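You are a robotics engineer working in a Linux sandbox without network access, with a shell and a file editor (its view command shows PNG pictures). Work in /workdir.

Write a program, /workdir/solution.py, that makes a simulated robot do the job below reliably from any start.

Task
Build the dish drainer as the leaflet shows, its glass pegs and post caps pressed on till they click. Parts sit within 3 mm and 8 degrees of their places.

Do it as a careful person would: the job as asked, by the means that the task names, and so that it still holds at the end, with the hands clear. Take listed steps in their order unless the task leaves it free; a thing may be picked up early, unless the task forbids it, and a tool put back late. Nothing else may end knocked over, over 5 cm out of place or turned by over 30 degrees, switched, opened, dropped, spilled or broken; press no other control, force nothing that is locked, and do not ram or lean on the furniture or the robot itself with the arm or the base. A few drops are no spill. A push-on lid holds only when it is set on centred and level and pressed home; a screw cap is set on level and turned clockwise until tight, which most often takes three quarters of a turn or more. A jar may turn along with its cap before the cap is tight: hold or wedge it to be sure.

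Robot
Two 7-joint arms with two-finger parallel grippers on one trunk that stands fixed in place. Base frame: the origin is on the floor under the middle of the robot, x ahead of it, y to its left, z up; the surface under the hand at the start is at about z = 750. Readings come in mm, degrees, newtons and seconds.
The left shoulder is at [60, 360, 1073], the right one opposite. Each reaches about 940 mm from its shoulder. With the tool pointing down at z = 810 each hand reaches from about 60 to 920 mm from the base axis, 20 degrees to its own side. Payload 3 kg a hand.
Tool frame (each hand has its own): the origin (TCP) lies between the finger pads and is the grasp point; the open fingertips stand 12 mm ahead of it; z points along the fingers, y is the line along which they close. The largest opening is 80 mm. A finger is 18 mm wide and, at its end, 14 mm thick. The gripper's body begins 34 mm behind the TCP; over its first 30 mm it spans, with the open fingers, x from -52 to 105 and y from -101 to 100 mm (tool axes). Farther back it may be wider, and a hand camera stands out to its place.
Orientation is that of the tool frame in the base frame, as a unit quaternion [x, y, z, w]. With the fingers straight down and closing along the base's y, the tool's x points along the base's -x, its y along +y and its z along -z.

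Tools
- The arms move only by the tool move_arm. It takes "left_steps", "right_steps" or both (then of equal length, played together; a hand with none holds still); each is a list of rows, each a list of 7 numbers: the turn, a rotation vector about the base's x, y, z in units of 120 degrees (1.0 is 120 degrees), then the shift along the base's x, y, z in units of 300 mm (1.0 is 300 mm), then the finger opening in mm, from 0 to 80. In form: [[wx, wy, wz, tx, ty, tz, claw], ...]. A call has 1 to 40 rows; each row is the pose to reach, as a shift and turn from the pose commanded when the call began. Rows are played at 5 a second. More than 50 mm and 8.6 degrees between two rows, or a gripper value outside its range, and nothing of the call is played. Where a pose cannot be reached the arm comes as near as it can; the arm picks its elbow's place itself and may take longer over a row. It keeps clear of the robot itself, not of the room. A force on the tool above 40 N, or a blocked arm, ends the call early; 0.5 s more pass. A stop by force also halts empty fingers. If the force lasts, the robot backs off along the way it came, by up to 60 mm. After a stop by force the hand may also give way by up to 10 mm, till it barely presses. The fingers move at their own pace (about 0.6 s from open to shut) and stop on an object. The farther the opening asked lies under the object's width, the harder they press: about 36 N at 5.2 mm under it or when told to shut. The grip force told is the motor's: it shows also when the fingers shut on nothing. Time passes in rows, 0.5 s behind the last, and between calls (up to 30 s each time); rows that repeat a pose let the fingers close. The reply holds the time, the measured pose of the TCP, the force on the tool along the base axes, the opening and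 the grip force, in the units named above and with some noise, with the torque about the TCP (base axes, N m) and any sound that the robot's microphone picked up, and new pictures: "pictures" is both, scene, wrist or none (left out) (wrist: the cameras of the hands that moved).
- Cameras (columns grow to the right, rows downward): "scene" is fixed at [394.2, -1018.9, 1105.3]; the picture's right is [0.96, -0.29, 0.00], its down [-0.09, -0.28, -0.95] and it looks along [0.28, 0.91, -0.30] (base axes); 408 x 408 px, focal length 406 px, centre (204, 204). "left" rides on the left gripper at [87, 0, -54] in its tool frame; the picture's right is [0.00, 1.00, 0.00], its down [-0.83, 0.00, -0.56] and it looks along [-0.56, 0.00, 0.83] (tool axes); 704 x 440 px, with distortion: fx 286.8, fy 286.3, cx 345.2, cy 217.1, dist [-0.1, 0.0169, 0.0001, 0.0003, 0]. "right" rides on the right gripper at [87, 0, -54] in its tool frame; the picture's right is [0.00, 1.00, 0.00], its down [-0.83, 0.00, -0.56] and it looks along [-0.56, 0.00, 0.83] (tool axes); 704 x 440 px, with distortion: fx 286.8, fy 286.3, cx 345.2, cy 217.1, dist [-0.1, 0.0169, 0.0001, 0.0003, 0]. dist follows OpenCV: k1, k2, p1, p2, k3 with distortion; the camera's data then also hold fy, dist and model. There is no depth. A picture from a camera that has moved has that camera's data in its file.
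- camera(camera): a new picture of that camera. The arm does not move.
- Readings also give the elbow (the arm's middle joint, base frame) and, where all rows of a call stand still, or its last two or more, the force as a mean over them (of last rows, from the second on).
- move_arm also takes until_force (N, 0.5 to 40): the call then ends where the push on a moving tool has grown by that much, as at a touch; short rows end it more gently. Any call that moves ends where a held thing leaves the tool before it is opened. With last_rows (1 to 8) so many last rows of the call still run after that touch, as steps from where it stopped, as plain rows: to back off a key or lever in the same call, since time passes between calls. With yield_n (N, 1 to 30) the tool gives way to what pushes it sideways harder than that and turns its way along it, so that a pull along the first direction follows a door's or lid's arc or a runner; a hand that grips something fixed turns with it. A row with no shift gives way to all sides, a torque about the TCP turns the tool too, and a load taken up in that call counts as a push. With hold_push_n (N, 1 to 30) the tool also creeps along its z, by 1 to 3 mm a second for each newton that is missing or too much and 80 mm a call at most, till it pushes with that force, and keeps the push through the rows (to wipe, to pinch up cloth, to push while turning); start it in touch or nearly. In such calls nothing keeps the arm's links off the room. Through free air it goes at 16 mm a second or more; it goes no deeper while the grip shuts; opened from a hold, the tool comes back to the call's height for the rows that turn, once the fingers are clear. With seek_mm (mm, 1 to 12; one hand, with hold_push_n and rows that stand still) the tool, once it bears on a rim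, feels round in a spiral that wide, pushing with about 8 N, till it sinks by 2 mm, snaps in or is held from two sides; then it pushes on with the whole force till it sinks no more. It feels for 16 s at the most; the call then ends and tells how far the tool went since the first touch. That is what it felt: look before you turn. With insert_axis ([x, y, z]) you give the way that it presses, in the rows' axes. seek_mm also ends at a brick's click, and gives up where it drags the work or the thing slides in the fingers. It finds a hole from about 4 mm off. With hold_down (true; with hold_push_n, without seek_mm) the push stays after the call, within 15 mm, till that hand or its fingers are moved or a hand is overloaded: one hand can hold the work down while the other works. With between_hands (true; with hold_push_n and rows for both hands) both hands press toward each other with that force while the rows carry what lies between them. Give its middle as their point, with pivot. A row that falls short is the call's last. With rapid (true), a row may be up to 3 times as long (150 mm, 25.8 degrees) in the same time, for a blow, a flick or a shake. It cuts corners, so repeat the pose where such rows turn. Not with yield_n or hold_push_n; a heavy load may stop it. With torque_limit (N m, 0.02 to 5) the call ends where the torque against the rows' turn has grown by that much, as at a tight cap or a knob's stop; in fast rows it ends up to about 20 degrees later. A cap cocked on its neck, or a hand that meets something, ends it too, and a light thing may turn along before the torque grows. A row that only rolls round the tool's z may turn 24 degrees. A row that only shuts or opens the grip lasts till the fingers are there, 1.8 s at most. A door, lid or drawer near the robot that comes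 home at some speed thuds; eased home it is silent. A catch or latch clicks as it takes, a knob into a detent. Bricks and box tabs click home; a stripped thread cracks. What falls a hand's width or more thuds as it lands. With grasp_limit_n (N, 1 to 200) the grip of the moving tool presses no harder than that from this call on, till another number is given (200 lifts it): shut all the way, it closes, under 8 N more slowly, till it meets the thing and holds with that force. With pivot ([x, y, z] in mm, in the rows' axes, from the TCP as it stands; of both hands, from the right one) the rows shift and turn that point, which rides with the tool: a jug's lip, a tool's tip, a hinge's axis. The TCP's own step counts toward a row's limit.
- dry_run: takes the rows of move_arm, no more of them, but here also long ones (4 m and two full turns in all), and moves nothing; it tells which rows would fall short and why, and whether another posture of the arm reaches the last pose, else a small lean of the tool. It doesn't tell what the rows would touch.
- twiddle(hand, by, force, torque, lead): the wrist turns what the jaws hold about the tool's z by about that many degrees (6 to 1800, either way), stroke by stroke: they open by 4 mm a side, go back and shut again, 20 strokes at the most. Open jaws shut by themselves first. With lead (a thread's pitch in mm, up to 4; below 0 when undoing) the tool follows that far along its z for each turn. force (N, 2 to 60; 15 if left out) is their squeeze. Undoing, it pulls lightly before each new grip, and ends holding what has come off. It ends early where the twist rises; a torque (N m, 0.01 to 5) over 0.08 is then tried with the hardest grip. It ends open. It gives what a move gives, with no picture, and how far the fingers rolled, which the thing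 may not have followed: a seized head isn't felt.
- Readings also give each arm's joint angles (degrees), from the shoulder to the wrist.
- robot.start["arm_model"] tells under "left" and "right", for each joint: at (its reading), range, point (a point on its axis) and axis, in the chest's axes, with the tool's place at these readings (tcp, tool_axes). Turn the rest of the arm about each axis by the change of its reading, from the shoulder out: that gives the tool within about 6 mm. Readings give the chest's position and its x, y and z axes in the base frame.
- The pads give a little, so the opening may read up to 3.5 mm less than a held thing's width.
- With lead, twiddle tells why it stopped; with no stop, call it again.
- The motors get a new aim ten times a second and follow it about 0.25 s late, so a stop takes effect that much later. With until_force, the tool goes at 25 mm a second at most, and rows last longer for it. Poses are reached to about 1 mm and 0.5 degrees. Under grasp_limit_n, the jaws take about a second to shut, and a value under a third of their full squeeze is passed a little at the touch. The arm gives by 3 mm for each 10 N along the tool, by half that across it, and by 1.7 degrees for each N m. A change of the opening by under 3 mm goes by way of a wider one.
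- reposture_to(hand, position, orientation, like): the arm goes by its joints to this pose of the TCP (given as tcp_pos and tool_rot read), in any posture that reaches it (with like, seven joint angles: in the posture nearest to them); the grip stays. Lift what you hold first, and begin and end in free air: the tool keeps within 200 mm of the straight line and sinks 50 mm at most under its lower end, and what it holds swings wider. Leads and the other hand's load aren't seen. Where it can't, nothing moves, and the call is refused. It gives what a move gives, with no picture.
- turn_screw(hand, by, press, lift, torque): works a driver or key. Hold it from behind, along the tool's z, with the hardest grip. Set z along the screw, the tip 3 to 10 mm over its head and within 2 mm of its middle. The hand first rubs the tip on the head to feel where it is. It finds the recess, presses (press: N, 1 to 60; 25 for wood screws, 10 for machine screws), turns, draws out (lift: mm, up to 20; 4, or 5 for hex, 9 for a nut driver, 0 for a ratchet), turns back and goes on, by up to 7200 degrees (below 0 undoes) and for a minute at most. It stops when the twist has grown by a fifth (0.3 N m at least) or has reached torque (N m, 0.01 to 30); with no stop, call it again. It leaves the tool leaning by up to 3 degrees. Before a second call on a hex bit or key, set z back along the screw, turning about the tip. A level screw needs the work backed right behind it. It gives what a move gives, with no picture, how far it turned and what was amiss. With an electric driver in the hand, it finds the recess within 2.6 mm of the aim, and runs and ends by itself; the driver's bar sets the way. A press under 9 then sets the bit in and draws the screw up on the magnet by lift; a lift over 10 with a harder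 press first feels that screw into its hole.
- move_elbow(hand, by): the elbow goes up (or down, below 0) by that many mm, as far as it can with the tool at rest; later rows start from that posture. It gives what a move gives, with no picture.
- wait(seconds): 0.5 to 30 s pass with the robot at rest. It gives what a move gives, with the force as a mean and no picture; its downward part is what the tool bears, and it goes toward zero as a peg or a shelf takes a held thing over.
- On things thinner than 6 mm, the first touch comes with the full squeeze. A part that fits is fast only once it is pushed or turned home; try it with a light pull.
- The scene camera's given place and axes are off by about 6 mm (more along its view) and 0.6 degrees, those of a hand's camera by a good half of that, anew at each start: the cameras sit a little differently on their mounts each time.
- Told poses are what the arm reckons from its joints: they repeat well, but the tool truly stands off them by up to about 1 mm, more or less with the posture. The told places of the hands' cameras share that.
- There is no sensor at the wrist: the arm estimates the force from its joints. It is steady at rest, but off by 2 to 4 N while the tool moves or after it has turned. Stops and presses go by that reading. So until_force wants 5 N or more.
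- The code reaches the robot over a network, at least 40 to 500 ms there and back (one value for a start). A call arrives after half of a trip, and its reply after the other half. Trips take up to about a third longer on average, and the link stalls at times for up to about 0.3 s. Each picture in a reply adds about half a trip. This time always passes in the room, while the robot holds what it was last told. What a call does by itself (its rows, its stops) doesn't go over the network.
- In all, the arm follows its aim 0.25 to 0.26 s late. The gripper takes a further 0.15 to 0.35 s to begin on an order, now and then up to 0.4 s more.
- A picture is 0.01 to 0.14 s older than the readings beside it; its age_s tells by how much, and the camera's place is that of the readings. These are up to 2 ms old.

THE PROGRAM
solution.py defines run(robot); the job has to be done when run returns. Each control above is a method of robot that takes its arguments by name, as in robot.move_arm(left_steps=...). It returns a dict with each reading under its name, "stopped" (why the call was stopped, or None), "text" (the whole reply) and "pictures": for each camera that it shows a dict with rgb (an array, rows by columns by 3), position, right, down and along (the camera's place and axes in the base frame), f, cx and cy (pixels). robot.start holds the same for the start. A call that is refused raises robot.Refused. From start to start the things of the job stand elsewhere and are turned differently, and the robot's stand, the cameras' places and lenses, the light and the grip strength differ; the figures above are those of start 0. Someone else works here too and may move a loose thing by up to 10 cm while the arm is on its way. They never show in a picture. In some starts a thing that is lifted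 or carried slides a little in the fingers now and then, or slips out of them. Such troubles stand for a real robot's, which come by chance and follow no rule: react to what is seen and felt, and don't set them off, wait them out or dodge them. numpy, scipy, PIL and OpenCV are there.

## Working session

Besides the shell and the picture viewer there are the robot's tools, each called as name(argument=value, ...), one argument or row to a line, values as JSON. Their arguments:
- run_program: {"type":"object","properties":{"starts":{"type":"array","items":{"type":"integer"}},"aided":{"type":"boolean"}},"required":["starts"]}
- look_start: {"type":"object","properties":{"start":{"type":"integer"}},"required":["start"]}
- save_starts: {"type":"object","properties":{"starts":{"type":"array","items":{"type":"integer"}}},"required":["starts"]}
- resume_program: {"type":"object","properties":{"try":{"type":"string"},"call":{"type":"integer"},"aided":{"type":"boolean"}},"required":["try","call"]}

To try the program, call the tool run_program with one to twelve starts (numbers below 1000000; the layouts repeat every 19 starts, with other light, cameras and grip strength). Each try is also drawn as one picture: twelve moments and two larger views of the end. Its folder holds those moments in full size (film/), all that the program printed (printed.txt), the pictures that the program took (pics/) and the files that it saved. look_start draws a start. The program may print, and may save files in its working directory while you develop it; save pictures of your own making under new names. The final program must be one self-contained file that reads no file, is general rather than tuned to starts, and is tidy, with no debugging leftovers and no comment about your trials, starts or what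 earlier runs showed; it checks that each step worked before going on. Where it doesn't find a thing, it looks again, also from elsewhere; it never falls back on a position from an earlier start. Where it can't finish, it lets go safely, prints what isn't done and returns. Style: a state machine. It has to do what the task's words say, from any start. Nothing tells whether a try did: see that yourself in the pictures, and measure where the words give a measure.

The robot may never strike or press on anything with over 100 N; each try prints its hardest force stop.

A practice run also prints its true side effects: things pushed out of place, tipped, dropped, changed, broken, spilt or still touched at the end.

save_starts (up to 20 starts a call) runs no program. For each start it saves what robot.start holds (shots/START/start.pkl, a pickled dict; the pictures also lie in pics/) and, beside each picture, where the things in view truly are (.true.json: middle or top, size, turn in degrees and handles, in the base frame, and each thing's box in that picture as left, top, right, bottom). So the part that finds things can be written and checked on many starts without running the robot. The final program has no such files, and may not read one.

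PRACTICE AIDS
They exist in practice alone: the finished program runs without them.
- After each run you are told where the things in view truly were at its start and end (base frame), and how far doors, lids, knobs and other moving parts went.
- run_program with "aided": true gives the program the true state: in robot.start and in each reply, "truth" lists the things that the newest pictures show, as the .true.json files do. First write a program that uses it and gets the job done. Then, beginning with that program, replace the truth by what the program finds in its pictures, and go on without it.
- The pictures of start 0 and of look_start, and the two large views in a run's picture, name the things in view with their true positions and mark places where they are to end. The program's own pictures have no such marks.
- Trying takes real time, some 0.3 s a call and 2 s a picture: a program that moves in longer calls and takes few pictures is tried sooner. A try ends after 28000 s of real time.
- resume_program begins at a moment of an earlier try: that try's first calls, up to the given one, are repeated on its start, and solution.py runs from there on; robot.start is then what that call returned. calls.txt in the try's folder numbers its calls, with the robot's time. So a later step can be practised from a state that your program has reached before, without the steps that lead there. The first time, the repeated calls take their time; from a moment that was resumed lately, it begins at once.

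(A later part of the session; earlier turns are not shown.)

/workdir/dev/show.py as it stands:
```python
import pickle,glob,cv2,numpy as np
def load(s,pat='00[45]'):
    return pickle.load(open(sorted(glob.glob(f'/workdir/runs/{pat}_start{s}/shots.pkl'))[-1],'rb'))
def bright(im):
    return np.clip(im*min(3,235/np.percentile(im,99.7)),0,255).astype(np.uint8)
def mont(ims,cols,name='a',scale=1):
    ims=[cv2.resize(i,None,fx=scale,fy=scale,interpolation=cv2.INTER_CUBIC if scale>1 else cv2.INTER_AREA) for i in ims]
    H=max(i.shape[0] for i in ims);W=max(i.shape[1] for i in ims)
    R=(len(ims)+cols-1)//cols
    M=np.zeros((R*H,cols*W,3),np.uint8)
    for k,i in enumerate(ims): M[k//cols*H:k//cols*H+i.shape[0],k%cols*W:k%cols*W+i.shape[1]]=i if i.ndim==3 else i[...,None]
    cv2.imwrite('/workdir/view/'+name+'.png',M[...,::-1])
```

```bash
cd /workdir && sed -n 150,525p src/g_plan.py
```

```text
        group = [entry for entry in tries if entry[0].width == width]
        points = apply_each(np.array([level for _, _, level in group]), finger_points(width + 2 * gap))
        squeezed = apply_each(np.array([level for _, _, level in group]), finger_points(width))
        rises = np.maximum(relief.depth(points, FINGER_MARGINS), relief.depth(squeezed, [0])) + TIP_CLEARANCE
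        for (grip, tool, level), rise in zip(group, np.maximum(rises.T, 0)):
            costs = FINGER_COSTS + 1.5 * excess(rise, 0.4 * grip.slack, grip.slack)
            cost = costs.min() + grip.cost + 3 * abs(tool[2, 1]) + abs(8 - gap) / 5 + lean(level) / 30
            if np.isfinite(cost):
                grasp = shifted(level, rise[costs.argmin()] * UP)
                held = inverse(part.at) @ tool @ inverse(level) @ grasp
                found.append((grip, Transfer(cost, arm, part, grasp, held, width, width + 2 * gap)))
    if found:
        for (grip, transfer), cost in zip(found, hand_cost(arm, relief, np.array([t.grasp for _, t in found]))):
            failures = sum(norm(offset(tool, transfer.grasp)) < 12 for tool in part.failed)
            transfer.cost += cost + (3 * failures if failures < 3 else np.inf)
    for grip, transfer in sorted(found, key=lambda entry: entry[1].cost):
        if grip not in best and transfer.cost < np.inf:
            if not (askew and brushes(part, transfer.grasp, transfer.opening)):
                best[grip] = transfer
    return best


def cost_of(transfer):
    return transfer.cost if transfer else np.inf


def best_transfer(choices, relief, goals):
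    """Of several grasps, the one that best brings the part to one of the goals."""
    best = None
    for choice in sorted(choices, key=cost_of):
        if choice.cost >= cost_of(best) - 0.3:
            break
        near = goals[lean(goals @ choice.grip) < STEEPEST]
        if len(near):
            costs = choice.cost + release_cost(choice.arm, relief, near @ choice.grip, choice.width)
            if costs.min() < cost_of(best):
                best = replace(choice, cost=costs.min(), goal=near[costs.argmin()])
    return best


def way_round(arm, scene, goal):
    """Poses to carry a small thing by, so that it is least over the drainer and the table's edges."""
    def risk(bends):
        spots = [at[:3, 3] for at in (arm.at, *bends, goal)]
        points = np.concatenate([np.linspace(a, b, int(norm((b - a)[:2]) / 5) + 2) for a, b in zip(spots, spots[1:])])
        return np.sum(3.2 - np.tanh(scene.off_base(points) / 50) - 2 * np.tanh(scene.inland_at(points) / 65))

    relief, corners = scene.relief(), []
    for x, y, _ in apply(scene.base, [(x, y, 0) for x in (-190, -150, 150, 190) for y in (-140, 140)]):
        tries = np.array([pose((x, y, goal[2, 3]), at[:3, :3]) for at in arm.path([goal, arm.at])])
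        costs = hand_cost(arm, relief, tries)
        corners += [tries[costs.argmin()]] * bool(costs.min() < np.inf)
    return min((bends for count in range(3) for bends in itertools.permutations(corners, count)), key=risk)


def route(arm, relief, goal, load, bends=()):
    """Poses that lead up, across and down to a goal, no higher than the things on the way call for; if that is
    easily done, by way of some bends."""
    start, best = arm.ready if arm.resting else arm.at, None
    tips = np.vstack([finger_points(arm.width), finger_points(arm.opening), load])
    aside = (520, arm.sign * 200, (start[2, 3] + goal[2, 3]) / 2)
    for toll, via in ((0, []), (-40, bends), (60, [pose(aside, start[:3, :3]), pose(aside, goal[:3, :3])])):
        path = np.array([start, *arm.path([start, *via, goal], 12)])
        rise = np.max([relief.depth(apply_each(path, tips), [15])[0],
                       relief.depth(apply_each(path, HAND_POINTS), [4])[0],
                       relief.depth(arm.posture(path)[1], [0])[0]], 0)
        rise[np.cumprod(rise > 500) > 0] = 0
        height = np.max(path[:, 2, 3] + rise) + 22
        if best is None or height + toll < best[0]:
            best = height + toll, height, via
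    _, height, via = best
    if height > 1180:
        raise Blocked("no clear way")
    up, *across = (shifted(at, max(height - at[2, 3], 0) * UP) for at in (start, *via, goal))
    ascent, descent = [up, up] * bool(height > start[2, 3]), [across[-1], goal] * bool(height > goal[2, 3])
    return [start] * arm.resting + ascent + across + descent


def close_poses(arm, relief, tool):
    """Two poses, side by side behind one of the tool's, that look at what lies between its fingers there."""
    found = []
    for side in (-1, 1):
        tries = np.array([shifted(nudged(tool, (0, side * aside, -80, 0, 0, 0)), rise * UP)
                          for rise in range(0, 151, 25) for aside in (55, 20, -10)])
        clear = relief.depth(apply_each(tries, finger_points(80)), [10])[0] < -10
        found += list(tries[clear & np.isfinite(hand_cost(arm, relief, tries))][:1])
    return found or [shifted(tool, 80 * UP)]


def round_poses(arm, relief, spot):
    """Poses from which an arm's camera looks down on a spot from several sides, past its own fingers."""
    found, fingers = [], finger_points(80)
    level = TABLE + min(relief.height(spot, [30])[0] - TABLE, 100) / 2
    for way in ((-110, -100), (-110, 100), (40, 100), (40, -100)):
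        tries, corner = [], spot[:2] + way
        for back, height, raised in itertools.product((0, 50, 100, 150), (250, 310, 380), (0, 15)):
            place = corner + back * unit((560, arm.sign * 200) - corner)
            pitch = 22 - raised - np.degrees(np.arctan2(spot[0] - place[0], height - 20))
            tries.append(camera_pose((*place, level + height), 0, pitch))
        tries = np.array(tries)
        clear = relief.depth(apply_each(tries, fingers), [15])[0] < (-130 if arm.held_width else -40)
        found += list(tries[clear & np.isfinite(hand_cost(arm, relief, tries))][:1])
    return found


def side_poses(arm, holder, relief, points, screens):
    """Poses from which an arm's camera sees points of what the other arm holds from the side; the best first."""
    poses, costs, fingers, across = [], [], finger_shape(80), holder.at[:3, 1]
    for span, elevation, yaw, pitch in itertools.product((240, 320, 400), (25, 35, 50), range(0, 360, 15), (0, -20)):
        way = turn((0, 0, yaw)) @ turn((0, elevation, 0)) @ [1, 0, 0]
        poses.append(camera_pose(points.mean(0) - span * way, yaw, pitch))
        costs.append(span / 100 - pitch / 50 - 5 * abs(way @ across))
    poses = np.array(poses)
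    apart = norm(arm.posture(poses)[1][:, :, None] - holder.posture(holder.at[None])[1]).min((1, 2))
    costs = costs + hand_cost(arm, relief, poses) + excess(apart, 220, 110)
    costs[relief.depth(apply_each(poses, fingers.skin(9)), [15])[0] > -15] = np.inf
    for k in np.flatnonzero(np.isfinite(costs)):
        eye = poses[k] @ Camera.NOMINAL
        local = apply(inverse(eye), points)
        seen = (np.abs(local[:, :2]) < local[:, 2:] * (1.1, 0.7)).all(1)
        costs[k] -= 10 * np.mean(seen & unscreened(eye[:3, 3], points, [(fingers, poses[k]), *screens]))
    return poses[np.argsort(costs)[:np.isfinite(costs).sum()]]


def resting_places(kind, posture, inland, reliefs, crews):
    """Poses all over the table at which a part can be set down; first the roomy ones that each crew reaches well."""
    height = np.max([relief.layers[0][::2, ::2] for relief in reliefs], 0)
    levels = [TABLE, TABLE + PLATE]
    if kind is HOOP and posture is LYING:       # it also lies across empty slots
        height, levels = ndimage.grey_closing(height, 15), levels + [TABLE + 21]
    bare = sum(ndimage.distance_transform_edt(np.abs(height - level) < 1.5) * CELL for level in levels)
    bare = np.minimum(bare, inland - 20).astype(np.float32)
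    room = ndimage.distance_transform_edt(height < TABLE + 35) * CELL
    merit = np.minimum(room, 130) / 25 + np.minimum(bare, 45) / 15 + np.minimum(inland, 120) / 50
    for arms in crews:
        merit -= np.maximum(np.min([arm.span(MAP_X, MAP_Y) for arm in arms], 0) - 660, 0) / 25
    cells, extent, places = np.argwhere(bare[::3, ::3] > 12) * 3, kind.extent(posture)[:2], []
    yaws = [0] if kind.is_round and posture is UPRIGHT else np.arange(12) * (30 if posture is LYING else 15)
    for yaw in yaws:
        spine = np.linspace(-0.5, 0.5, 15)[:, None] * (turn((0, 0, yaw))[:2, :2] @ (extent - extent.min())) / CELL
        fitting = cells[sample(bare, (cells[:, None] + spine)[..., ::-1]).min(1) > 0.65 * extent.min() + 6]
        if kind.is_round and posture is LYING:
            track = np.outer((-100, 100), turn((0, 0, yaw))[:2, 1]) / CELL
            fitting = fitting[sample(inland, (fitting[:, None] + track)[..., ::-1]).min(1) > 0]
        while len(fitting):
            cell = tuple(fitting[merit[tuple(fitting.T)].argmax()])
            places.append((merit[cell], kind.resting(posture, MAP_X[cell], MAP_Y[cell], height[cell], yaw)))
            fitting = fitting[norm(fitting - cell) * CELL > 45 + 6 * len(yaws)]
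    return [at for _, at in sorted(places, key=lambda place: -place[0])]


class Planner:
    """Chooses which part goes where next, with which arm and grip."""
    DETOUR = 4.0                # what setting a part down on the way is reckoned to cost
    AWKWARD = 7.0               # the cost from which that is thought of

    def __init__(self, scene, arms):
        self.scene, self.arms = scene, arms

    def choices(self, relief, part):
        return [choice for arm in self.arms for choice in grasps(arm, relief, part).values()]

    def direct(self, relief, part, seats):
        """For each seat the best transfer straight to it, if there is one."""
        choices = self.choices(relief, part)
        found = [best_transfer(choices, relief, alike(part.kind, self.scene.base @ seat)) for seat in seats]
        return [transfer and replace(transfer, seat=seat) for transfer, seat in zip(found, seats)]

    def takers(self, seats):
        """The arms that reach one of the seats well."""
        spans = {arm: min(arm.span(*(self.scene.base @ seat)[:2, 3]) for seat in seats) for arm in self.arms}
        return [arm for arm in self.arms if spans[arm] <= max(min(spans.values()), 720)]

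    def onward_cost(self, relief, part, seats, relay):
        """What it costs to get a standing part to a seat: straight or, by some arms, with one more stop."""
        straight = min(map(cost_of, self.direct(relief, part, seats)))
        taken_over = [choice.cost for arm in relay for choice in grasps(arm, relief, part).values()]
        return min(straight, 3 * self.DETOUR + min(taken_over, default=np.inf))

    def righting(self, kind, seats, relief):
        """A function that tells what it costs to get a lying part upright, in a seat or on the table."""
        places = resting_places(kind, UPRIGHT, self.scene.inland, [relief], [self.takers(seats)])
        goals = [(0, [self.scene.base @ seat for seat in seats]), (self.DETOUR, places[:10 if kind.is_round else 120])]
        tolls = {arm: {} for arm in self.arms}
        for arm, grip, (toll, poses) in itertools.product(self.arms, GRIPS[kind] + ODD_GRIPS.get(kind, []), goals):
            if poses and 90 - STEEPEST < lean(grip.at) < STEEPEST:
                tools = np.concatenate([alike(kind, at) for at in poses]) @ grip.at
                toll += release_cost(arm, relief, tools, grip.width).min()
                if toll < tolls[arm].get(grip, np.inf):
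                    tolls[arm][grip] = toll
        return lambda part: min((choice.cost + tolls[arm][grip] for arm in self.arms
                                 for grip, choice in grasps(arm, relief, part, tolls[arm]).items()), default=np.inf)

    def detour(self, part, seats, limit=np.inf, relay=False, shunned=None):
        """The best transfer to a place from which the part, once it is due, reaches a seat within a cost.
        It stands the part there or, failing that, lays it down so that it can be stood up; if it is in the way of
        another, shunned part, then farther from that each time."""
        kind, best, inland = part.kind, None, self.scene.inland
        if shunned:
            inland = inland * (np.hypot(MAP_X - shunned.centre[0], MAP_Y - shunned.centre[1]) > 100 * (1 + part.moves))
        now, later = self.scene.relief(part), self.scene.when_due(kind).relief(part)
        choices = sorted(self.choices(now, part), key=cost_of)
        if not choices:
            return None
        crews = {choice.arm for choice in choices if choice.cost < choices[0].cost + 1.5}, self.takers(seats)
        postures = (UPRIGHT,) if kind in RAILS else (UPRIGHT, LYING)
        ways = list(zip(postures, (alike, lowered)))
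        ways += [(posture, toppling) for posture in postures if kind.extent(posture)[2] < 25]
        righting = cache(lambda: self.righting(kind, seats, later))
        for posture, variants in ways if part.tilt > 20 else ways[:1]:
            for weighed, place in enumerate(resting_places(kind, posture, inland, (now, later), crews)):
                if posture is LYING:
                    onward = righting()(Part(kind, place))
                    worthwhile = onward < min(limit, cost_of(best) - 1)
                    first = worthwhile and best_transfer(choices, now, variants(kind, place))
                else:
                    first = best_transfer(choices, now, variants(kind, place))
                    onward = first and self.onward_cost(later, Part(kind, place), seats, crews[1] * relay)
                if first and onward < limit and first.cost / 3 + onward < cost_of(best):
                    best = replace(first, cost=first.cost / 3 + onward, topples=variants is toppling)
                if cost_of(best) < (1 + self.DETOUR + weighed / 20 if posture is LYING else 1 + weighed / 5):
                    break
            if best:
                break
        return best

    def dragging(self, part):
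        """A pull with the shut fingertips, pressed on a part, to where there is room to grasp it."""
        relief, fingers = self.scene.relief(part), finger_points(0)
        points = apply(part.at, part.kind.shape.skin(5))
        if np.ptp(points[:, 2]) > 65:
            return None
        tops = np.c_[points[:, :2], Relief(0 * self.scene.ground, [(part.kind.shape, part.at)]).height(points, [2])[0]]
        crest = [top for top in tops if top[2] > tops[norm((tops - top)[:, :2]) < 9, 2].max() - 2]
        crest = sorted(crest, key=lambda top: norm((top - points.mean(0))[:2]))[::len(crest) // 6 + 1]
        tools = np.array([tool_pose(top, yaw, pitch) @ pose((-edge, 0, -12)) for top in crest
                          for pitch, edge in ((0, 0), (-25, 6.5)) for yaw in range(0, 360, 30)])
        costs, sunk = norm(tools[:, :3, 3] - points.mean(0)) / 15, max(relief.depth(points, [0])[0], 0)
        ways = [length * turn((0, 0, yaw))[0] for length in (25, 50, 80) for yaw in range(0, 360, 20)]
        ways = [0 * UP] + [way for way in ways
                           if relief.depth(points + np.linspace(0, way, 12)[:, None], [0]).max() < sunk + 2
                           and self.scene.inland_at(part.centre + way) > 40]
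        gains = [min(map(cost_of, self.choices(relief, Part(part.kind, shifted(part.at, way)))), default=np.inf)
                 + 3 * np.mean(relief.height(points + way, [10, 20, 35]) > points[:, 2] + 3) for way in ways]
        for way in np.array(ways)[np.argsort(gains)[:np.sum(np.array(gains) + 1 < gains[0])]]:
            sweep = np.concatenate([pose(share * way) @ tools for share in (0, 0.25, 0.5, 0.75, 1)])
            caught = np.where(relief.depth(apply_each(sweep, fingers), [2])[0] > -3, np.inf, 0)
            totals = [costs + (hand_cost(arm, relief, sweep) + caught).reshape(5, -1).max(0) for arm in self.arms]
            arm, tool = np.unravel_index(np.argmin(totals), np.shape(totals))
            if np.isfinite(totals[arm][tool]):
                return Transfer(0, self.arms[arm], part, tools[tool], inverse(part.at) @ tools[tool], 0, 0,
                                shifted(part.at, way))
        return None

    def making_room(self, part, most):
        """A transfer that takes away a neighbour, fitted or not, if no more than so many keep the hands from a part."""
        scene, trial, blockers = self.scene, copy.copy(self.scene), []
        locked = (PEG, CAP, *FRAME) if sum(arm.clicks for arm in self.arms) > len(STUDS) else (PEG,)
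        trial.loose, trial.fitted = [], [(kind, seat) for kind, seat in scene.fitted if kind in locked]
        if not self.choices(trial.relief(), part):
            return None
        movable = {Part(kind, scene.base @ seat): seat for kind, seat in scene.fitted if kind not in locked}
        movable |= {other: None for other in scene.loose if other is not part}
        for other in sorted(movable, key=lambda other: -norm(other.centre - part.centre)):
            trial.loose.append(other)
            if norm(other.centre - part.centre) < 300 and not self.choices(trial.relief(), part):
                blockers.append(trial.loose.pop())
        if not 0 < len(blockers) <= most:
            return None
        rails = [other for other in movable if other.kind in RAILS and movable[other] is not None]
        return next(filter(None, (self.removal(other, movable[other], part) for other in blockers[::-1] + rails)), None)

    def removal(self, other, seat, part):
        """A transfer toward taking another part, loose or in a seat, out of the way of one."""
        scene = self.scene
        if seat is None:
            seats = sorted(scene.open_seats(other.kind), key=lambda place: -distance(scene.base @ place, part.at))
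            ways = self.direct(scene.relief(other), other, seats) if other.kind is part.kind is scene.due else []
            return next(filter(None, ways), None) or self.detour(other, seats, shunned=part)
        kind, seat = scene.topmost(other.kind, seat)
        transfer = self.detour(scene.mark_loose(kind, seat), [seat], shunned=part)
        if not transfer:
            scene.mark_fitted(scene.loose[-1], seat)
        return transfer

    def hauling(self, ways):
        """A pull on a fitted part that slides the drainer along the first of some ways that is free."""
        scene, trial = self.scene, copy.copy(self.scene)
        outside = [(part.kind.hull, part.at) for part in scene.loose if scene.off_base(part.centre) > 0]
        around = Relief(scene.ground, [*scene.trays, *scene.leaflet, *outside])
        sole = apply(scene.base, np.mgrid[-147:148:7, -92:93:8, 10:11].reshape(3, -1).T)
        for way in ways:
            if (around.height(sole + np.linspace(0, way, 9)[1:, None], [0]).max() > TABLE + 4
                    or scene.inland_at(sole + way).min() < 10):
                continue
            found = []
            for kind, seat in [entry for entry in scene.fitted if not entry[0].is_round][-5:]:
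                trial.base, trial.fitted = scene.base, [entry for entry in scene.fitted if entry[1] is not seat]
                handle = Part(kind, scene.base @ seat)
                choices = self.choices(trial.relief(), handle)
                for choice in choices:
                    choice.cost += abs(np.cross((choice.grasp - scene.base)[:3, 3], unit(way))[2]) / 15
                trial.base = shifted(scene.base, way)
                found.append(best_transfer(choices, trial.relief(), shifted(handle.at, way)[None]))
            if any(found):
                return replace(min(found, key=cost_of), hauls=True)
        return None

    def giving_way(self, part):
        """A pull that slides the drainer away from a part that lies beside it."""
        if not 0 < self.crowding(part) < CROWDED:
            return None
        trial, ways = copy.copy(self.scene), []
        for length, yaw in itertools.product(range(40, 141, 20), range(0, 360, 90)):
            way = turn((0, 0, heading(self.scene.base) + yaw))[:, 0]
            trial.base = shifted(self.scene.base, (length - 8) * way)
            if (room := trial.off_base(part.centre)) > self.scene.off_base(part.centre) + 20:
                cost = min(map(cost_of, self.choices(trial.relief(part), part)), default=40 - room / 10)
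                ways.append((cost + length / 40, length * way))
        return self.hauling([way for _, way in sorted(ways, key=lambda entry: entry[0])])

    def bringing_near(self, parts):
        """A short pull on the drainer toward the robot, for parts that can be taken up but reach no seat."""
        if norm(self.scene.hauled) > 10 or not any(self.choices(self.scene.relief(part), part) for part in parts):
            return None
        return self.hauling([-NEARER * turn((0, 0, yaw))[0] for yaw in sorted(range(-60, 61, 15), key=abs)])

    def freeing(self, part):
        """A step toward getting at a part that no hand can take up."""
        return (self.making_room(part, 1 + part.moves) or self.dragging(part) or self.giving_way(part)
                or self.making_room(part, np.inf))

    def crowding(self, part):
        """How far a hand over the part may reach over the base."""
        return max(CROWDED - self.scene.off_base(part.centre), 0)

    def emptying(self, due):
        """A transfer that gets a later part out of the drainer, where it has fallen."""
        for kind, seats in STEPS[KINDS.index(due) + 1:]:
            for part in self.scene.stock(kind):
                if self.scene.off_base(part.centre) < 0:
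                    if transfer := self.detour(part, seats) or self.freeing(part):
                        return transfer
        return None

    def clearing(self, due):
        """A transfer that brings a later part to a better place while there is still room to get at it."""
        for kind, seats in STEPS[KINDS.index(due) + 1:]:
            for part in self.scene.stock(kind):
                if not part.moves and (part.tilt > 20 or self.crowding(part)):
                    now = min(map(cost_of, self.choices(self.scene.relief(part), part)), default=np.inf)
                    later = min(map(cost_of, self.direct(self.scene.when_due(kind).relief(part), part, seats)))
                    if later > now + 3 and (transfer := self.detour(part, seats, later - 2)):
                        return transfer
        return None

    def next_transfer(self, kind, seats):
        """Share out the parts among the open seats. A fallen part goes first, then the hardest pair; but hoops fill
        their slots from the far end, so that they are not carried over each other."""
        parts = sorted(self.scene.stock(kind), key=lambda part: self.scene.off_base(part.centre))
        seats = sorted(seats, key=lambda seat: -distance(self.scene.base @ seat, parts[-1].at))
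        table = [self.direct(self.scene.relief(part), part, seats) for part in parts]
        costs = np.array([[min(cost_of(transfer), 12) for transfer in row] for row in table])
        urgency = costs + [[self.crowding(part) / 10 + 100 * (part.tilt > 20)] for part in parts]
        if kind is HOOP:
            rows, columns = np.indices(costs.shape)
            costs, urgency = costs + 0.05 * (rows - columns) ** 2, urgency - 10 * columns
        for row, column in sorted(zip(*linear_sum_assignment(costs)), key=lambda pair: -urgency[pair]):
            part, transfer = parts[row], table[row][column]
            if cost_of(transfer) > self.AWKWARD + 2 * part.moves:
                transfer = self.detour(part, [seats[column]], cost_of(transfer) - self.DETOUR) or transfer
            if transfer := transfer or min(table[row], key=cost_of) or self.freeing(part):
                return transfer
        return parts[0].moves < 2 and self.detour(parts[0], seats, relay=True) or self.bringing_near(parts)
```

View /workdir/runs/026_start232/pics/160_left.png

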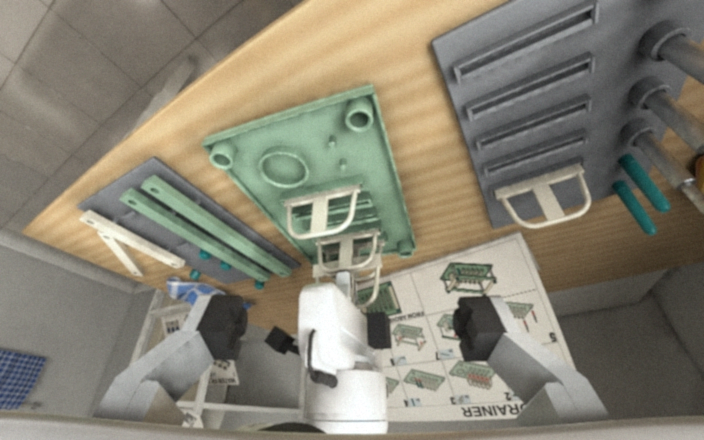

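```bash
cd /workdir && cat dev/off.py | head -70; grep -n "def \|^class " src/e_scene.py; sed -n '/def relief/,/def /p;/def seat_of/,/def /p;/def open_seats/,/def /p' src/e_scene.py
```

```text
import sys,time,glob; sys.path.insert(0,'/workdir/dev')
from show import *
exec(compile(''.join(open(f).read() for f in sorted(glob.glob('/workdir/src/*.py'))),'/workdir/build.py','exec'))
open('/workdir/build.py','w').write(''.join(open(f).read() for f in sorted(glob.glob('/workdir/src/*.py'))))
np.set_printoptions(precision=2,suppress=True,linewidth=200)
S=[0,1,4,7,8,10,11,12,13,15,16,17,18]
def mkviews(s):
    D=load(s);cams={'left':Camera(),'right':Camera()};vs=[]
    for sh in D['shots']:
        p=sh['pic'];told=pose(p['position'],Rotation.from_matrix(np.array([p['right'],p['down'],p['along']]).T).as_matrix())@inverse(Camera.NOMINAL)
        told[:3,3]=(told[:3,3]+sh['pose'][0])/2
        v=View(cams[sh['hand']],p,told,80);v.rgb=p['rgb'];vs.append(v)
    return D,cams,vs
def draw(v,items,scale=1):
    im=cv2.resize(bright(v.rgb),None,fx=scale,fy=scale,interpolation=cv2.INTER_CUBIC)
    for sh,at in items:
        T=inverse(v.eye)@at;eye=inverse(T)[:3,3];X,Tn,fa=sh.outline(eye);uv,ok=v.project(apply(T,X))
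        for p in (uv[ok&fa&~sh.hides(X,eye,-.4)]+.5)*scale-.5:cv2.circle(im,tuple(int(round(x)) for x in p),1,(255,0,0),-1)
    return im[::-1,::-1]
def pp(at): return np.r_[at[:3,3],heading(at),angle(at[:3,2],UP)].round(1)
import os
def survey_data(s,run=None):
    if run is None and s in S:
        D,cams,vs=mkviews(s);return D,cams,vs[:4]+vs[8:12]+vs[4:8]+vs[12:18]
    D=load(s,run or '007');cams={'left':Camera(),'right':Camera()};vs=[]
    for sh in D['shots']:
        v=View(cams[sh['hand']],sh['pic'],sh['tool'],sh['w']);v.rgb=sh['pic']['rgb'];v.tag=sh['tag'];vs.append(v)
    return D,cams,vs
def calibrated(s,run=None):
    D,cams,vs=survey_data(s,run);f=f'/workdir/dev/cache/cal{s}{run}.pkl'
    if not os.path.exists(f):
        rv,lv,sv=vs[:4],vs[4:8],vs[:8]
        calibrate_on_fingers(cams['right'],rv);calibrate_on_fingers(cams['left'],lv)
        x,y,a=patches(colour_map(sv,'green',762),300,190,1,range(0,180,3))[0]
        c=[search(BASE,None,flat(x,y,750,a+k),(4,4,0,0,0,1.5),sv[2:6]) for k in(0,180)];at=c[rate(BASE,None,c,sv,2).argmax()]
        body=Estimate(at,(5,5,.3,0,0,2));mounts={c:Estimate(c.mount,(2,2,2,.3,.3,.3)) for c in cams.values()}
        adjust([Sighting(v,BASE,body,mount=mounts[v.camera]) for v in sv]+finger_sightings(rv,mounts[cams['right']])+finger_sightings(lv,mounts[cams['left']]))
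        pickle.dump(({h:(mounts[c].at,c.wood) for h,c in cams.items()},body.at),open(f,'wb'))
    m,B=pickle.load(open(f,'rb'))
    for h in cams: cams[h].mount,cams[h].wood=m[h]
    return D,cams,vs,B
def ray(v,uv):
    r=cv2.undistortPoints(((np.array(uv,float)-v.centre)/v.focal).reshape(-1,1,2),np.eye(3),np.array(v.distortion))[0,0]
    return v.eye[:3,3],v.eye[:3,:3]@[*r,1]
KN={k.name:k for k in KINDS}
def scene_of(s):
    b,g,t,tr,lf,ps=pickle.load(open(f'/workdir/dev/cache/scene{s}.pkl','rb'));sc=Scene();sc.base,sc.ground,sc.table=b,np.where(g<800,np.minimum(g,775),g),t
    sc.inland=(ndimage.distance_transform_edt(sc.table)*CELL).astype(np.float32);sc.trays=list(zip((TRAY,RAIL_TRAY),tr));sc.leaflet=[(LEAFLET,lf)];sc.loose=[Part(KN[n],a) for n,a in ps];return sc
class FakeRobot:
    start=pickle.load(open('/workdir/shots/5/start.pkl','rb'))
def arms(): return [Arm(FakeRobot,s) for s in ('left','right')]
def top(sc,marks=()):
    h=sc.relief().layers[0]-750;im=cv2.applyColorMap(np.clip(np.sqrt(np.maximum(h,0))*18,0,255).astype(np.uint8),cv2.COLORMAP_TURBO)[...,::-1].copy()
    im[~np.kron(sc.table,np.ones((2,2),bool))]//=2
    for p,c in [(p.centre,(255,255,255)) for p in sc.stock(CAP)]+[(m,(255,0,255)) for m in marks]:
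        cv2.circle(im,tuple(((p[:2]-Relief.ORIGIN)/1.25).astype(int)[::-1].tolist()),12,c,2)
    return im[60:660,60:1120][::-1,::-1]
def loadrun(name):
    f=open(sorted(glob.glob(f'/workdir/runs/{name}/shots.pkl') or glob.glob(f'/workdir/runs/{name}*/shots.pkl'))[-1],'rb');D=dict(shots=[])
    while True:
        try:x=pickle.load(f)
        except Exception:return D
        if 'tag' in x:D['shots'].append(x)
        else:D.update(x)
class Run:
    def __init__(s,name):
        s.D=loadrun(name);s.sh=s.D['shots'];s.cams={h:Camera() for h in ('left','right')}
        for h,c in s.cams.items(): c.mount,c.wood=s.sh[-1]['state']['cams'][h]
    def view(s,k):
        x=s.sh[k];p=dict(x['pic']);p['rgb']=cv2.imdecode(p['rgb'],1);o,w,_=x['state']['arms']['left' if x['hand']=='right' else 'right']
1:class Relief:
6:    def __init__(self, ground, bodies):
12:    def _cells(self, points):
16:    def _raise(self, solid, at):
23:    def height(self, points, margins):
32:    def depth(self, points, margins):
45:class Part:
54:    def centre(self):
58:    def tilt(self):
62:    def pivot(self):
67:    def overlaps(self, other):
71:    def pierces(self, other):
77:    def is_fallen_post(self):
80:    def shown_in(self, views):
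84:    def rating(self, shape, views, screens):
91:    def searched(self, views, spread, screens):
96:    def fitted(self, views, spread, screens):
101:    def shaken(self, views, spread, screens, count):
107:    def slid(self, views, screens):
120:    def refined(self, views, spread, screens):
126:    def levelled(self, relief):
135:    def settled(self, views, screens):
146:def standing(relief, spot):
154:def bridging(kind, relief, spot):
171:def distinct(kind, poses, merits, count):
181:def leaning_in(cup):
189:def likeliest(parts):
193:def best_of(rivals, views, screens):
199:class Scene:
202:    def __init__(self):
213:    def parts(self, without=None):
218:    def bodies(self, without=None, hulls=False):
223:    def relief(self, without=None, more=()):
226:    def when_due(self, kind):
234:    def due(self):
238:    def open_seats(self, kind):
241:    def stock(self, kind):
244:    def missing(self, kind):
247:    def is_certain(self):
252:    def find_base(self, views):
265:    def track_base(self, views, more=()):
291:    def seat_pose(self, kind, seat, views, more=()):
304:    def chart_room(self, views):
340:    def refit_trays(self, views):
344:    def lookalikes(self, kind):
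349:    def guesses(self, kind, views, count):
368:    def resting_parts(self, kind, views, poses):
379:    def find(self, kind, views, spot=None, least=LIKELY, reach=np.inf):
397:    def tumbled(self, kind, views, spot):
411:    def dull_posts(self, views, spot):
428:    def inland_at(self, points):
431:    def in_cup(self, part):
436:    def weighed(self, parts, views):
463:    def reviewed(self, part, views):
481:    def displaced(self, views, but):
493:    def _adopt(self, parts, least):
502:    def off_base(self, points):
506:    def floor_at(self, points):
509:    def seat_of(self, part):
518:    def topmost(self, kind, seat):
525:    def mark_fitted(self, part, seat):
529:    def mark_loose(self, kind, seat):
    def relief(self, without=None, more=()):
        return Relief(self.ground, [*self.bodies(without, hulls=True), *more])

    def when_due(self, kind):
    def open_seats(self, kind):
        return [seat for seat in dict(STEPS)[kind] if not any(seat is taken for _, taken in self.fitted)]

    def stock(self, kind):
    def seat_of(self, part):
        """The open seat that a part sits in, if any."""
        for seat in self.open_seats(part.kind):
            due = nearest_alike(part.kind, self.base @ seat, part.at)
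            miss = offset(due @ part.kind.middle, part.at @ part.kind.middle)
            if norm(miss[:3]) < 2.5 and norm(miss[3:]) < 4:
                return seat
        return None

    def topmost(self, kind, seat):
```

```bash
cd /workdir && grep -v "^grasp\|^insert\|^verify\|^align" runs/026_start223/log.txt | cut -c1-200 | head -80
```

```text
INJECT ((plate hoop 2) (plate hoop 4))
survey #0-7 t36 25s  (rail (635 -253 773) 0 0.92) (rail (637 -201 773) 0 0.86) (rail (615 -304 773) 0 0.94) (rail (577 -459 761) 3 0.85) ( cup (570 474 794) 0 0.87) ( cap (783 -131 758) 0 0.74) ( cap 
choose  t36 2s  == post cap right 0.69 [783.0 -131.2 757.9] -> [635.0 -450.0 750.0] tilt 0 DOWN0 lean 0 0
inspect #8-9 t70 1s (0.63 [-0.5 0.6 -0.1 0.0 0.0 0.0])
set_down #11-11 t92 0s (0.92 0.92 [-0.3 -0.4 -0.2] -0.45)
choose  t95 1s  == plate hoop left 1.77 [625.0 237.8 794.6] -> [635.8 -88.6 760.2] tilt 0 seat lean 15 15
inspect #12-13 t109 1s (0.81 [0.1 -0.1 0.3 0.0 0.0 0.1])
   ! left 131.60 None stopped in row 21 (left hand): the held thing left the tool; the commanded pose is now the measured one (635.50 -86.40 908.50) 0.00
SAID Setback: the plate hoop slipped out of the fingers
look_round #15-18 t150 10s  (hoop (646 -63 811) 0 0.83) missing (0 0 0 0 0 0 0) base (0.82 0.80 0.83 0.78) [0.3 0.2 0.4 0.0]
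choose  t150 1s  == plate hoop right 0.01 [646.3 -63.0 810.8] -> [635.6 -88.3 760.6] tilt 0 seat lean 0 0
inspect #19-20 t171 1s (0.84 [0.2 0.3 0.2 -0.0 -0.0 -0.0]) base (0.84 0.86) [-0.6 -0.1 -0.2 -0.1]
choose  t196 0s  == plate hoop left 4.68 [535.0 238.4 794.6] -> [635.8 -55.9 760.4] tilt 0 seat lean 15 15
inspect #24-25 t209 1s (0.79 [-0.1 -0.2 0.0 0.0 0.0 0.0])
SAID INJECTED plate hoop [535.2 238.4 829.3]
SAID Setback: the plate hoop slipped out of the fingers
look_round #27-30 t244 1s  (hoop (535 238 795) 0 0.78) missing (0 0 0 0 0 0 0) base (0.89 0.82 0.86 0.88) [0.6 -0.4 -0.2 0.0]
choose  t244 1s  == plate hoop left 4.67 [535.5 237.9 794.6] -> [636.2 -55.3 760.3] tilt 0 seat lean 15 15
inspect #31-32 t253 1s (0.79 [-0.5 0.2 0.2 0.0 0.0 0.0])
choose  t293 0s  == plate hoop left 4.72 [580.1 238.1 794.7] -> [636.6 -23.0 760.6] tilt 0 seat lean 15 15
inspect #36-37 t306 1s (0.78 [-0.1 0.0 -0.0 0.0 0.0 0.0])
choose  t341 0s  == plate hoop left 4.87 [670.2 237.8 794.6] -> [636.6 9.8 760.6] tilt 0 seat lean 15 15
inspect #41-42 t354 1s (0.81 [-0.1 0.2 0.3 0.0 0.0 0.0])
SAID INJECTED plate hoop [670.2 237.8 849.5]
SAID Setback: the plate hoop slipped out of the fingers
look_round #44-47 t387 1s  (hoop (670 238 795) 0 0.81) missing (0 0 0 0 0 0 0) base (0.84 0.82 0.76 0.88) [0.9 0.3 0.0 -0.0]
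choose  t387 1s  == plate hoop left 4.95 [715.3 237.6 794.6] -> [636.3 10.7 760.6] tilt 0 seat lean 0 0
inspect #48-49 t398 1s (0.72 [-0.3 0.3 0.7 0.0 0.0 0.1])
choose  t428 0s  == plate hoop left 4.84 [670.3 237.9 794.6] -> [636.7 43.6 760.6] tilt 0 seat lean 15 15
inspect #53-54 t435 1s (0.79 [-0.2 0.2 0.4 0.0 0.0 -0.1])
choose  t466 1s  == glass peg left 0.60 [741.3 343.3 798.1] -> [677.6 77.2 760.5] tilt 0 seat lean 0 0
inspect #58-59 t473 1s (0.78 [0.7 0.0 0.3 0.0 0.0 16.7])
   ! left 504.00 snap stopped in row 11 (left hand): the force on the tool changed by as much as was asked; the commanded pose now lies on the row's lin (677.70 77.20 824.80) 12.80
press_peg  t504 0s (14 [0.4 -0.2 -4.4] 0.10 -1)
choose  t510 0s  == glass peg left 0.19 [793.2 343.2 798.0] -> [678.5 111.1 760.2] tilt 0 seat lean 0 0
inspect #63-64 t516 1s (0.81 [0.8 0.1 0.2 0.0 0.0 0.0])
   ! left 544.30 snap stopped in row 11 (left hand): the force on the tool changed by as much as was asked; the commanded pose now lies on the row's lin (678.50 110.00 824.50) 12.80
press_peg  t544 0s (14 [0.8 -0.2 -4.3] -0.40 -1)
choose  t551 1s  == cutlery cup left 1.10 [570.3 474.5 794.1] -> [611.9 93.5 760.1] tilt 0 seat lean 0 0
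inspect #68-69 t562 1s (0.87 [-0.1 0.2 -0.2 0.0 0.0 -29.5])
choose  t610 1s  == corner post left 2.17 [533.4 344.6 817.6] -> [712.1 -127.2 760.6] tilt 0 seat lean 15 15
inspect #74-75 t617 1s (0.77 [0.6 -0.4 0.4 0.0 0.0 -0.5])
choose  t648 1s  == corner post left 0.00 [689.4 343.7 817.5] -> [714.1 136.8 760.3] tilt 0 seat lean 0 0
inspect #79-80 t656 1s (0.78 [0.5 -0.2 0.2 0.0 0.0 -0.0])
choose  t685 0s  == corner post left 0.00 [585.5 344.3 817.5] -> [560.0 -126.4 760.3] tilt 0 seat lean 0 0
inspect #84-85 t692 1s (0.79 [0.5 -0.4 -0.2 0.0 0.0 -21.2])
   ! left 707.60 thud stopped in row 13 (left hand): the held thing left the tool; the commanded pose is now the measured one (575.20 142.90 971.50) 0.00
SAID Setback: the corner post slipped out of the fingers
   ! left 708.50 thud  (574.90 144.40 971.70) 0.00
look_round #87-90 t723 18s  missing (0 0 0 1 0 0 0) base (0.69 0.75 0.74 0.69) [0.8 0.5 -0.2 0.1]
search #91-106 t838 74s  (post (536 -179 762) 93 0.42) missing (0 0 0 0 0 0 0) base (0.64 0.69 0.65 0.66) [-0.1 -0.1 0.2 -0.0]
choose  t838 3s  == long rail right 4.17 [636.5 -200.7 772.7] -> [747.5 -442.5 750.0] tilt 0 DOWN0 lean 0 0
inspect #107-108 t874 1s (0.84 [0.4 0.2 0.3 0.0 -0.1 -0.1])
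set_down #110-111 t913 1s (0.72 0.89 [-0.5 1.6 -0.4] 0.85 0.89 [-0.6 1.2 -0.2] 0.39)
choose  t916 3s  == corner post right 7.51 [536.0 -179.2 761.9] -> [530.0 -435.5 768.0] tilt 93 DOWN89 lean 3 0
SAID Setback: a corner post is not where it was seen
inspect #112-113 t929 11s (0.11 [-3.8 3.0 -5.2 -0.3 1.1 -0.1])
look_round #114-116 t955 18s  missing (0 0 0 1 0 0 0) base (0.67 0.70 0.74) [-0.8 0.2 -0.0 -0.0]
search #117-124 t1009 35s  (post (748 -514 769) 98 0.52) missing (0 0 0 0 0 0 0) base (0.70 0.70 0.66 0.69) [0.0 -0.3 -0.1 0.0]
choose  t1009 3s  == corner post right 8.55 [747.8 -514.1 768.5] -> [507.8 -458.5 768.0] tilt 98 DOWN89 lean 8 10
SAID Setback: a corner post is not where it was seen
inspect #125-126 t1048 9s (0.20 [24.3 19.6 87.2 -50.1 133.8 -89.9])
look_round #127-129 t1068 26s  missing (0 0 0 1 0 0 0) base (0.66 0.70 0.71) [-0.1 0.2 0.1 -0.0]
search #130-145 t1192 88s  (post (665 160 767) 93 0.45) missing (0 0 0 0 0 0 0) base (0.69 0.68 0.70 0.67) [0.7 0.2 -0.0 0.0]
choose  t1192 3s  == corner post left 0.00 [637.5 344.1 817.5] -> [561.5 138.1 760.3] tilt 0 seat lean 0 0
inspect #146-147 t1228 1s (0.79 [0.3 -0.0 0.2 0.0 0.0 -8.3])
SAID Setback: no corner post is at hand
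SAID A corner post was not found.
search #151-166 t1367 79s  missing (0 0 0 1 0 0 0) base (0.61 0.70 0.66 0.64) [0.3 0.8 -0.5 0.0]
SAID Setback: no corner post is at hand
SAID Not done: fitting 1 x corner post, fitting 2 x long rail, fitting 2 x short rail, fitting 4 x post cap.
```

```bash
cd /workdir && pkill -f drops.py; sed -n 70,120p dev/off.py; for d in runs/0{19,20,21,22,23,24,25,26}_start*; do n=$(grep -c "corner post slipped" $d/printed.txt); if [ "$n" != 0 ]; then echo "$d $n $(tail -1 $d/log.txt | cut -c1-80)"; grep -B2 "corner post slipped" $d/log.txt | grep "left the tool" | cut -c1-30,100-200; grep -A3 "corner post slipped" $d/log.txt | grep "look_round" | cut -c1-120; fi; done; ls runs | wc -l
```

```text
        x=s.sh[k];p=dict(x['pic']);p['rgb']=cv2.imdecode(p['rgb'],1);o,w,_=x['state']['arms']['left' if x['hand']=='right' else 'right']
        v=View(s.cams[x['hand']],p,x['tool'],x['w'],[(HAND,o),(finger_shape(w),o)]);v.rgb=p['rgb'];return v
    def scene(s,k):
        t=s.sh[k]['state'];sc=Scene();sc.base,sc.ground,sc.table=t['base'],s.D['ground'],s.D['table']
        sc.inland=(ndimage.distance_transform_edt(sc.table)*CELL).astype(np.float32);sc.trays=list(zip((TRAY,RAIL_TRAY),t['trays']));sc.leaflet=[(LEAFLET,a) for a in t['leaflet']];sc.loose=[Part(KN[n],a,m,mv) for n,a,m,mv in t['loose']]
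        sc.fitted=[(KN[n],dict(STEPS)[KN[n]][i]) for n,i in t['fitted']];return sc
    def plan(s,k): return s.sh[k]['state']['plan']
    def part(s,k,sc): return min(sc.loose,key=lambda q:distance(q.at,s.plan(k)['at']))
    def held(s,k): p=s.plan(k);return s.sh[k]['state']['arms'][p['arm']][0]@inverse(p['grip'])
def crop(v,items,point,half=110,scale=2):
    im=draw(v,items,scale);u=(v.size-1-v.project(apply(inverse(v.eye),point))[0])*scale
    return cv2.getRectSubPix(np.ascontiguousarray(im),(int(2*half*scale),)*2,tuple(map(float,u)))
def planned(R,k,half=100,scale=1.5):
    p=R.plan(k);kind=KN[p['kind']];return crop(R.view(k),[(kind.shape,p['at'])],Part(kind,p['at']).centre,half,scale)
def surv(n):
    sh,m,B=pickle.load(open(f'/workdir/dev/cache/surv/{n}.pkl','rb'));cams={h:Camera() for h in m};vs=[]
    for h,c in cams.items():c.mount,c.wood=m[h]
    for x in sh:
        rgb=cv2.imdecode(x['pic']['rgb'],1);vs.append(View(cams[x['hand']],dict(x['pic'],rgb=rgb),x['tool'],80));vs[-1].rgb=rgb
    return vs,B
class Case(Run):
    def __init__(s,name):
        s.f=f'/workdir/dev/cache/{"cases" if name[-1].isdigit() else "rods"}/{name}.pkl';s.c=c=pickle.load(open(s.f,'rb'));s.D=c['D'];s.sh=s.D['shots'];s.cams={h:Camera() for h in ('left','right')}
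        for h,cam in s.cams.items(): cam.mount,cam.wood=s.sh[-1]['state']['cams'][h]
        s.kind,s.spot=KN[c['kind']],c['spot'];s.true=None if c['true'] is None else Part(s.kind,c['true']);s.sc=s.scene(0);s.vs=[s.view(i) for i in range(len(s.sh)-1)];s.sc.track_base(s.vs)
    def label(s,at): s.c['true']=at;pickle.dump(s.c,open(s.f,'wb'))
def ps(p): return p and f'{p.centre.round().astype(int).tolist()} t{p.tilt:.0f} {p.merit:.2f}'.replace(', ',',')
142
```

```bash
cd /workdir && sed -n 1,149p src/g_plan.py; sed -n 45,80p src/e_scene.py
```

```text
# ---------------------------------------------------------------- planning

HAND_POINTS = HAND.skin(13)
FINGER_MARGINS, FINGER_COSTS = (1.25, 2.5, 5, 9), np.array([3.0, 1.5, 0.4, 0.0])
TIP_CLEARANCE = 1.3
STEEPEST = 67                   # how far the tool may lean
CROWDED = 125                   # how far from the base the hand is out of its way
NEARER = 44                     # how far the drainer may be slid and still be in its place


@cache
def finger_points(opening):
    return finger_shape(opening).skin(5)


@dataclass(eq=False)
class Grip:
    """A way to hold a part: the tool in the part's frame, the width there, and how much higher it would still hold."""
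    at: np.ndarray
    width: float
    slack: float
    cost: float


def grips(kind, spots, width, slack, frame=np.eye(4), tilts=range(-165, 181, 15)):
    """The grips at spots (x, z, cost) of a frame, at every tilt that keeps the hand off the part."""
    found, points = [], kind.shape.skin(4)
    for (x, z, cost), tilt in itertools.product(spots, tilts):
        at = frame @ tool_pose((x, 0, z), 0, tilt)
        if not HAND.holds(apply(inverse(at), points), 2).any():
            found.append(Grip(at, width, slack, cost))
    return found


GRIPS = {
    HOOP: grips(HOOP, [(0, 58, 0)], 6, 8) + grips(HOOP, [(0, 73, 3)], 6, 4, tilts=[0]),
    PEG: grips(PEG, [(0, 64, 0), (0, 70, 0.4), (0, 40, 0.6)], 13, 10),
    CUP: (grips(CUP, [(0, 74, 0), (0, 81, 0.4), (0, 67, 0.3)], 54, 8) + grips(CUP, [(0, 44, 0.6)], 52, 8)
          + grips(CUP, [(0, 16, 1)], 49, 8)),
    POST: grips(POST, [(0, 101, 0)], 9, 8) + grips(POST, [(0, 73, 0.5), (0, 50, 0.8)], 16, 10),
    LONG_RAIL: grips(LONG_RAIL, [(x, 6, abs(x) / 30) for x in range(-105, 106, 15)], 22, 15),
    SHORT_RAIL: grips(SHORT_RAIL, [(x, 6, abs(x) / 30) for x in range(-45, 46, 15)], 22, 15),
    CAP: (grips(CAP, [(0, 15.5, 0), (0, 8, 0.5), (0, 1, 1)], 21, 8)
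          + grips(CAP, [(7, 15.5, 2)], 21, 8, tilts=(38, 45))),     # by the fingertips, at arm's length
}
# Further grips, for parts that have fallen over.
ON_EDGE = pose((0, 0, 6), turn((90, 0, 0)))
FROM_EITHER_FACE = (*range(-45, 46, 15), *range(135, 226, 15))
ODD_GRIPS = {
    HOOP: (grips(HOOP, [(0, 56, 1)], 19, 14, flat(0, 0, 0, 90), (-65, -60, -45, -40, 40, 45, 60, 65))
           + grips(HOOP, [(0, 42, 1)], 19, 13, flat(0, 0, 0, 90), (*range(-135, -44, 15), *range(45, 136, 15)))
           + grips(HOOP, [(-25, 0, 1.5), (25, 0, 1.5)], 19, 13, shifted(ON_EDGE, 3.5 * UP), FROM_EITHER_FACE)
           + grips(HOOP, [(-21, 0, 2.5), (21, 0, 2.5)], 7, 12, shifted(ON_EDGE, 62.5 * UP), FROM_EITHER_FACE)
           + [grip for side in (-1, 1) for grip in grips(HOOP, [(0, 0, 2)], 6, 12, pose((40.7 * side, 0, 40),
              turn((0, 90 - 9 * side, 0)) @ ON_EDGE[:3, :3]), FROM_EITHER_FACE)]
           + grips(HOOP, [(0, 12, 1), (-38, 10, 1), (38, 10, 1), (-40, 44, 1.5), (40, 44, 1.5)], 6, 8)),
    PEG: grips(PEG, [(0, 12, 1)], 14, 10),
    POST: grips(POST, [(0, 10, 1), (0, 30, 1)], 16, 10) + grips(POST, [(0, 112, 1)], 9, 8),
    CAP: [Grip(CAP.middle @ pose(rotation=turn((roll, 0, 0))), 17, 8, 1) for roll in (-90, 90)],
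    LONG_RAIL: grips(LONG_RAIL, [(x, z, 1) for x in (-90, -45, 0, 45, 90) for z in (-12, 12)], 12, 6, ON_EDGE),
    SHORT_RAIL: grips(SHORT_RAIL, [(x, z, 1) for x in (-45, 0, 45) for z in (-12, 12)], 12, 6, ON_EDGE),
}


def alike(kind, at):
    """The poses that a part cannot be told apart in."""
    return np.array([at @ flat(0, 0, 0, spin) for spin in range(0, 360, 15 if kind.is_round else 180)])


def lowered(kind, at):
    """A low resting pose, and the same a little higher for fingers that reach below the part."""
    return np.concatenate([alike(kind, shifted(at, rise * UP)) for rise in (2, 10)])


def toppling(kind, at):
    """Leaning poses from which a part falls into a low resting pose when it is let go."""
    centre, points = pose(Part(kind, at).centre), kind.hull.skin(10)
    leans = [centre @ pose(rotation=turn(turn((0, 0, way))[0] * kind.topple)) @ inverse(centre)
             for way in range(0, 360, 30)]
    poses = np.concatenate([tip @ alike(kind, at)[::1 + 2 * kind.is_round] for tip in leans])
    poses[:, 2, 3] += apply(at, points)[:, 2].min() + 6 - apply_each(poses, points)[..., 2].min(1)
    return poses


def nearest_alike(kind, at, present):
    """Of those poses, the one that takes the least turn from the present one."""
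    if kind.is_round:
        return pose(at[:3, 3], swing(present[:3, 2], at[:3, 2]) @ present[:3, :3])
    return max(alike(kind, at), key=lambda other: other[:3, 0] @ present[:3, 0])


def lean(poses):
    """How far the tool is from pointing straight down."""
    return np.degrees(np.arccos(np.clip(-poses[..., 2, 2], -1, 1)))


def hand_cost(arm, relief, poses):
    """How awkward and how cramped each pose is for the arm and the hand; endless where it cannot be had."""
    cost, joints = arm.posture(poses)
    cost[relief.depth(joints, [12])[0] > 0] = np.inf
    possible = np.isfinite(cost)
    clear = relief.depth(apply_each(poses[possible], HAND_POINTS), (6, 12, 22)) < [[-3], [-6], [-12]]
    cost[possible] += np.array([np.inf, 2.0, 0.6, 0.0])[clear.sum(0)]
    return cost


def release_cost(arm, relief, poses, width):
    cost = hand_cost(arm, relief, poses) + excess(lean(poses), 0, STEEPEST) + lean(poses) / 20
    clear = relief.depth(apply_each(poses, finger_points(width + 8)), FINGER_MARGINS) < -0.5
    return cost + np.r_[np.inf, FINGER_COSTS][clear.sum(0)]


@dataclass
class Transfer:
    """One pick and place: the tool's pose at the pick, and the pose that the part is to get. Width 0 drags it."""
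    cost: float
    arm: Arm
    part: Part
    grasp: np.ndarray
    grip: np.ndarray        # the tool in the part's frame once the fingers have squared it
    width: float
    opening: float
    goal: np.ndarray = None
    seat: np.ndarray = None     # its place in the drainer; none if it is only set down elsewhere
    topples: bool = False       # it is let go leaning
    hauls: bool = False         # it stays in its seat and takes the drainer along


def brushes(part, tool, opening):
    """Whether the open fingers meet the part itself on their way straight down."""
    rim = apply(part.at, part.kind.shape.outline(apply(inverse(part.at), part.centre + 1e4 * UP))[0])
    back = inverse(tool)
    return finger_shape(opening).hides(apply(back, rim), apply(back, part.centre - 1e4 * UP), 0.9).any()


def grasps(arm, relief, part, usable=None):
    """For each grip, the best way in which an arm can take up a part with it."""
    at, tries = part.at, []
    if usable is None:
        usable = GRIPS[part.kind] + ODD_GRIPS.get(part.kind, []) * bool(part.tilt > 20)
    if part.kind.is_round and part.tilt > 1:
        at = at @ flat(0, 0, 0, np.degrees(np.arctan2(at[2, 1], at[2, 0])))
    for frame, grip in itertools.product(alike(part.kind, at), usable):
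        tool = frame @ grip.at
        if lean(tool) < STEEPEST and abs(tool[2, 1]) < (0.25 if part.kind.is_round else 0.72):
            level = pose(tool[:3, 3], swing(tool[:3, 1], tool[:3, 1] * [1, 1, 0]) @ tool[:3, :3])
            tries.append((grip, tool, level))
    found, best, askew = [], {}, part.kind is HOOP and bool(part.tilt > 10)
    for width, gap in itertools.product({grip.width for grip, _, _ in tries}, (8, 4.5, 16)[:2 + askew]):
class Part:
    kind: Kind
    at: np.ndarray
    merit: float = 0.0
    moves: int = 0              # how often it has been set down elsewhere
    failed: tuple = ()          # poses of the tool that did not get it
    origin: np.ndarray = None   # where it was lost, while it is doubtful that this is it

    @property
    def centre(self):
        return (self.at @ self.kind.middle)[:3, 3]

    @property
    def tilt(self):
        return angle(self.at[:3, 2], UP)

    @property
    def pivot(self):
        """The frame at its middle that is level, with x along its length."""
        length = self.at[:3, 2] if self.kind.is_round else self.at[:3, 0]
        return inverse(self.at) @ flat(*self.centre, np.degrees(np.arctan2(length[1], length[0])))

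    def overlaps(self, other):
        points = apply(inverse(other.at) @ self.at, self.kind.hull.skin(6))
        return other.kind.hull.holds(points, 2).mean() > 0.2

    def pierces(self, other):
        if norm(self.centre - other.centre) > self.kind.shape.bounds[1] + other.kind.shape.bounds[1]:
            return False
        return other.kind.shape.holds(apply(inverse(other.at) @ self.at, self.kind.shape.skin(3)), -4).any()

    @property
    def is_fallen_post(self):
        return self.kind is POST and abs(self.at[2, 2]) < 0.9

    def shown_in(self, views):
```

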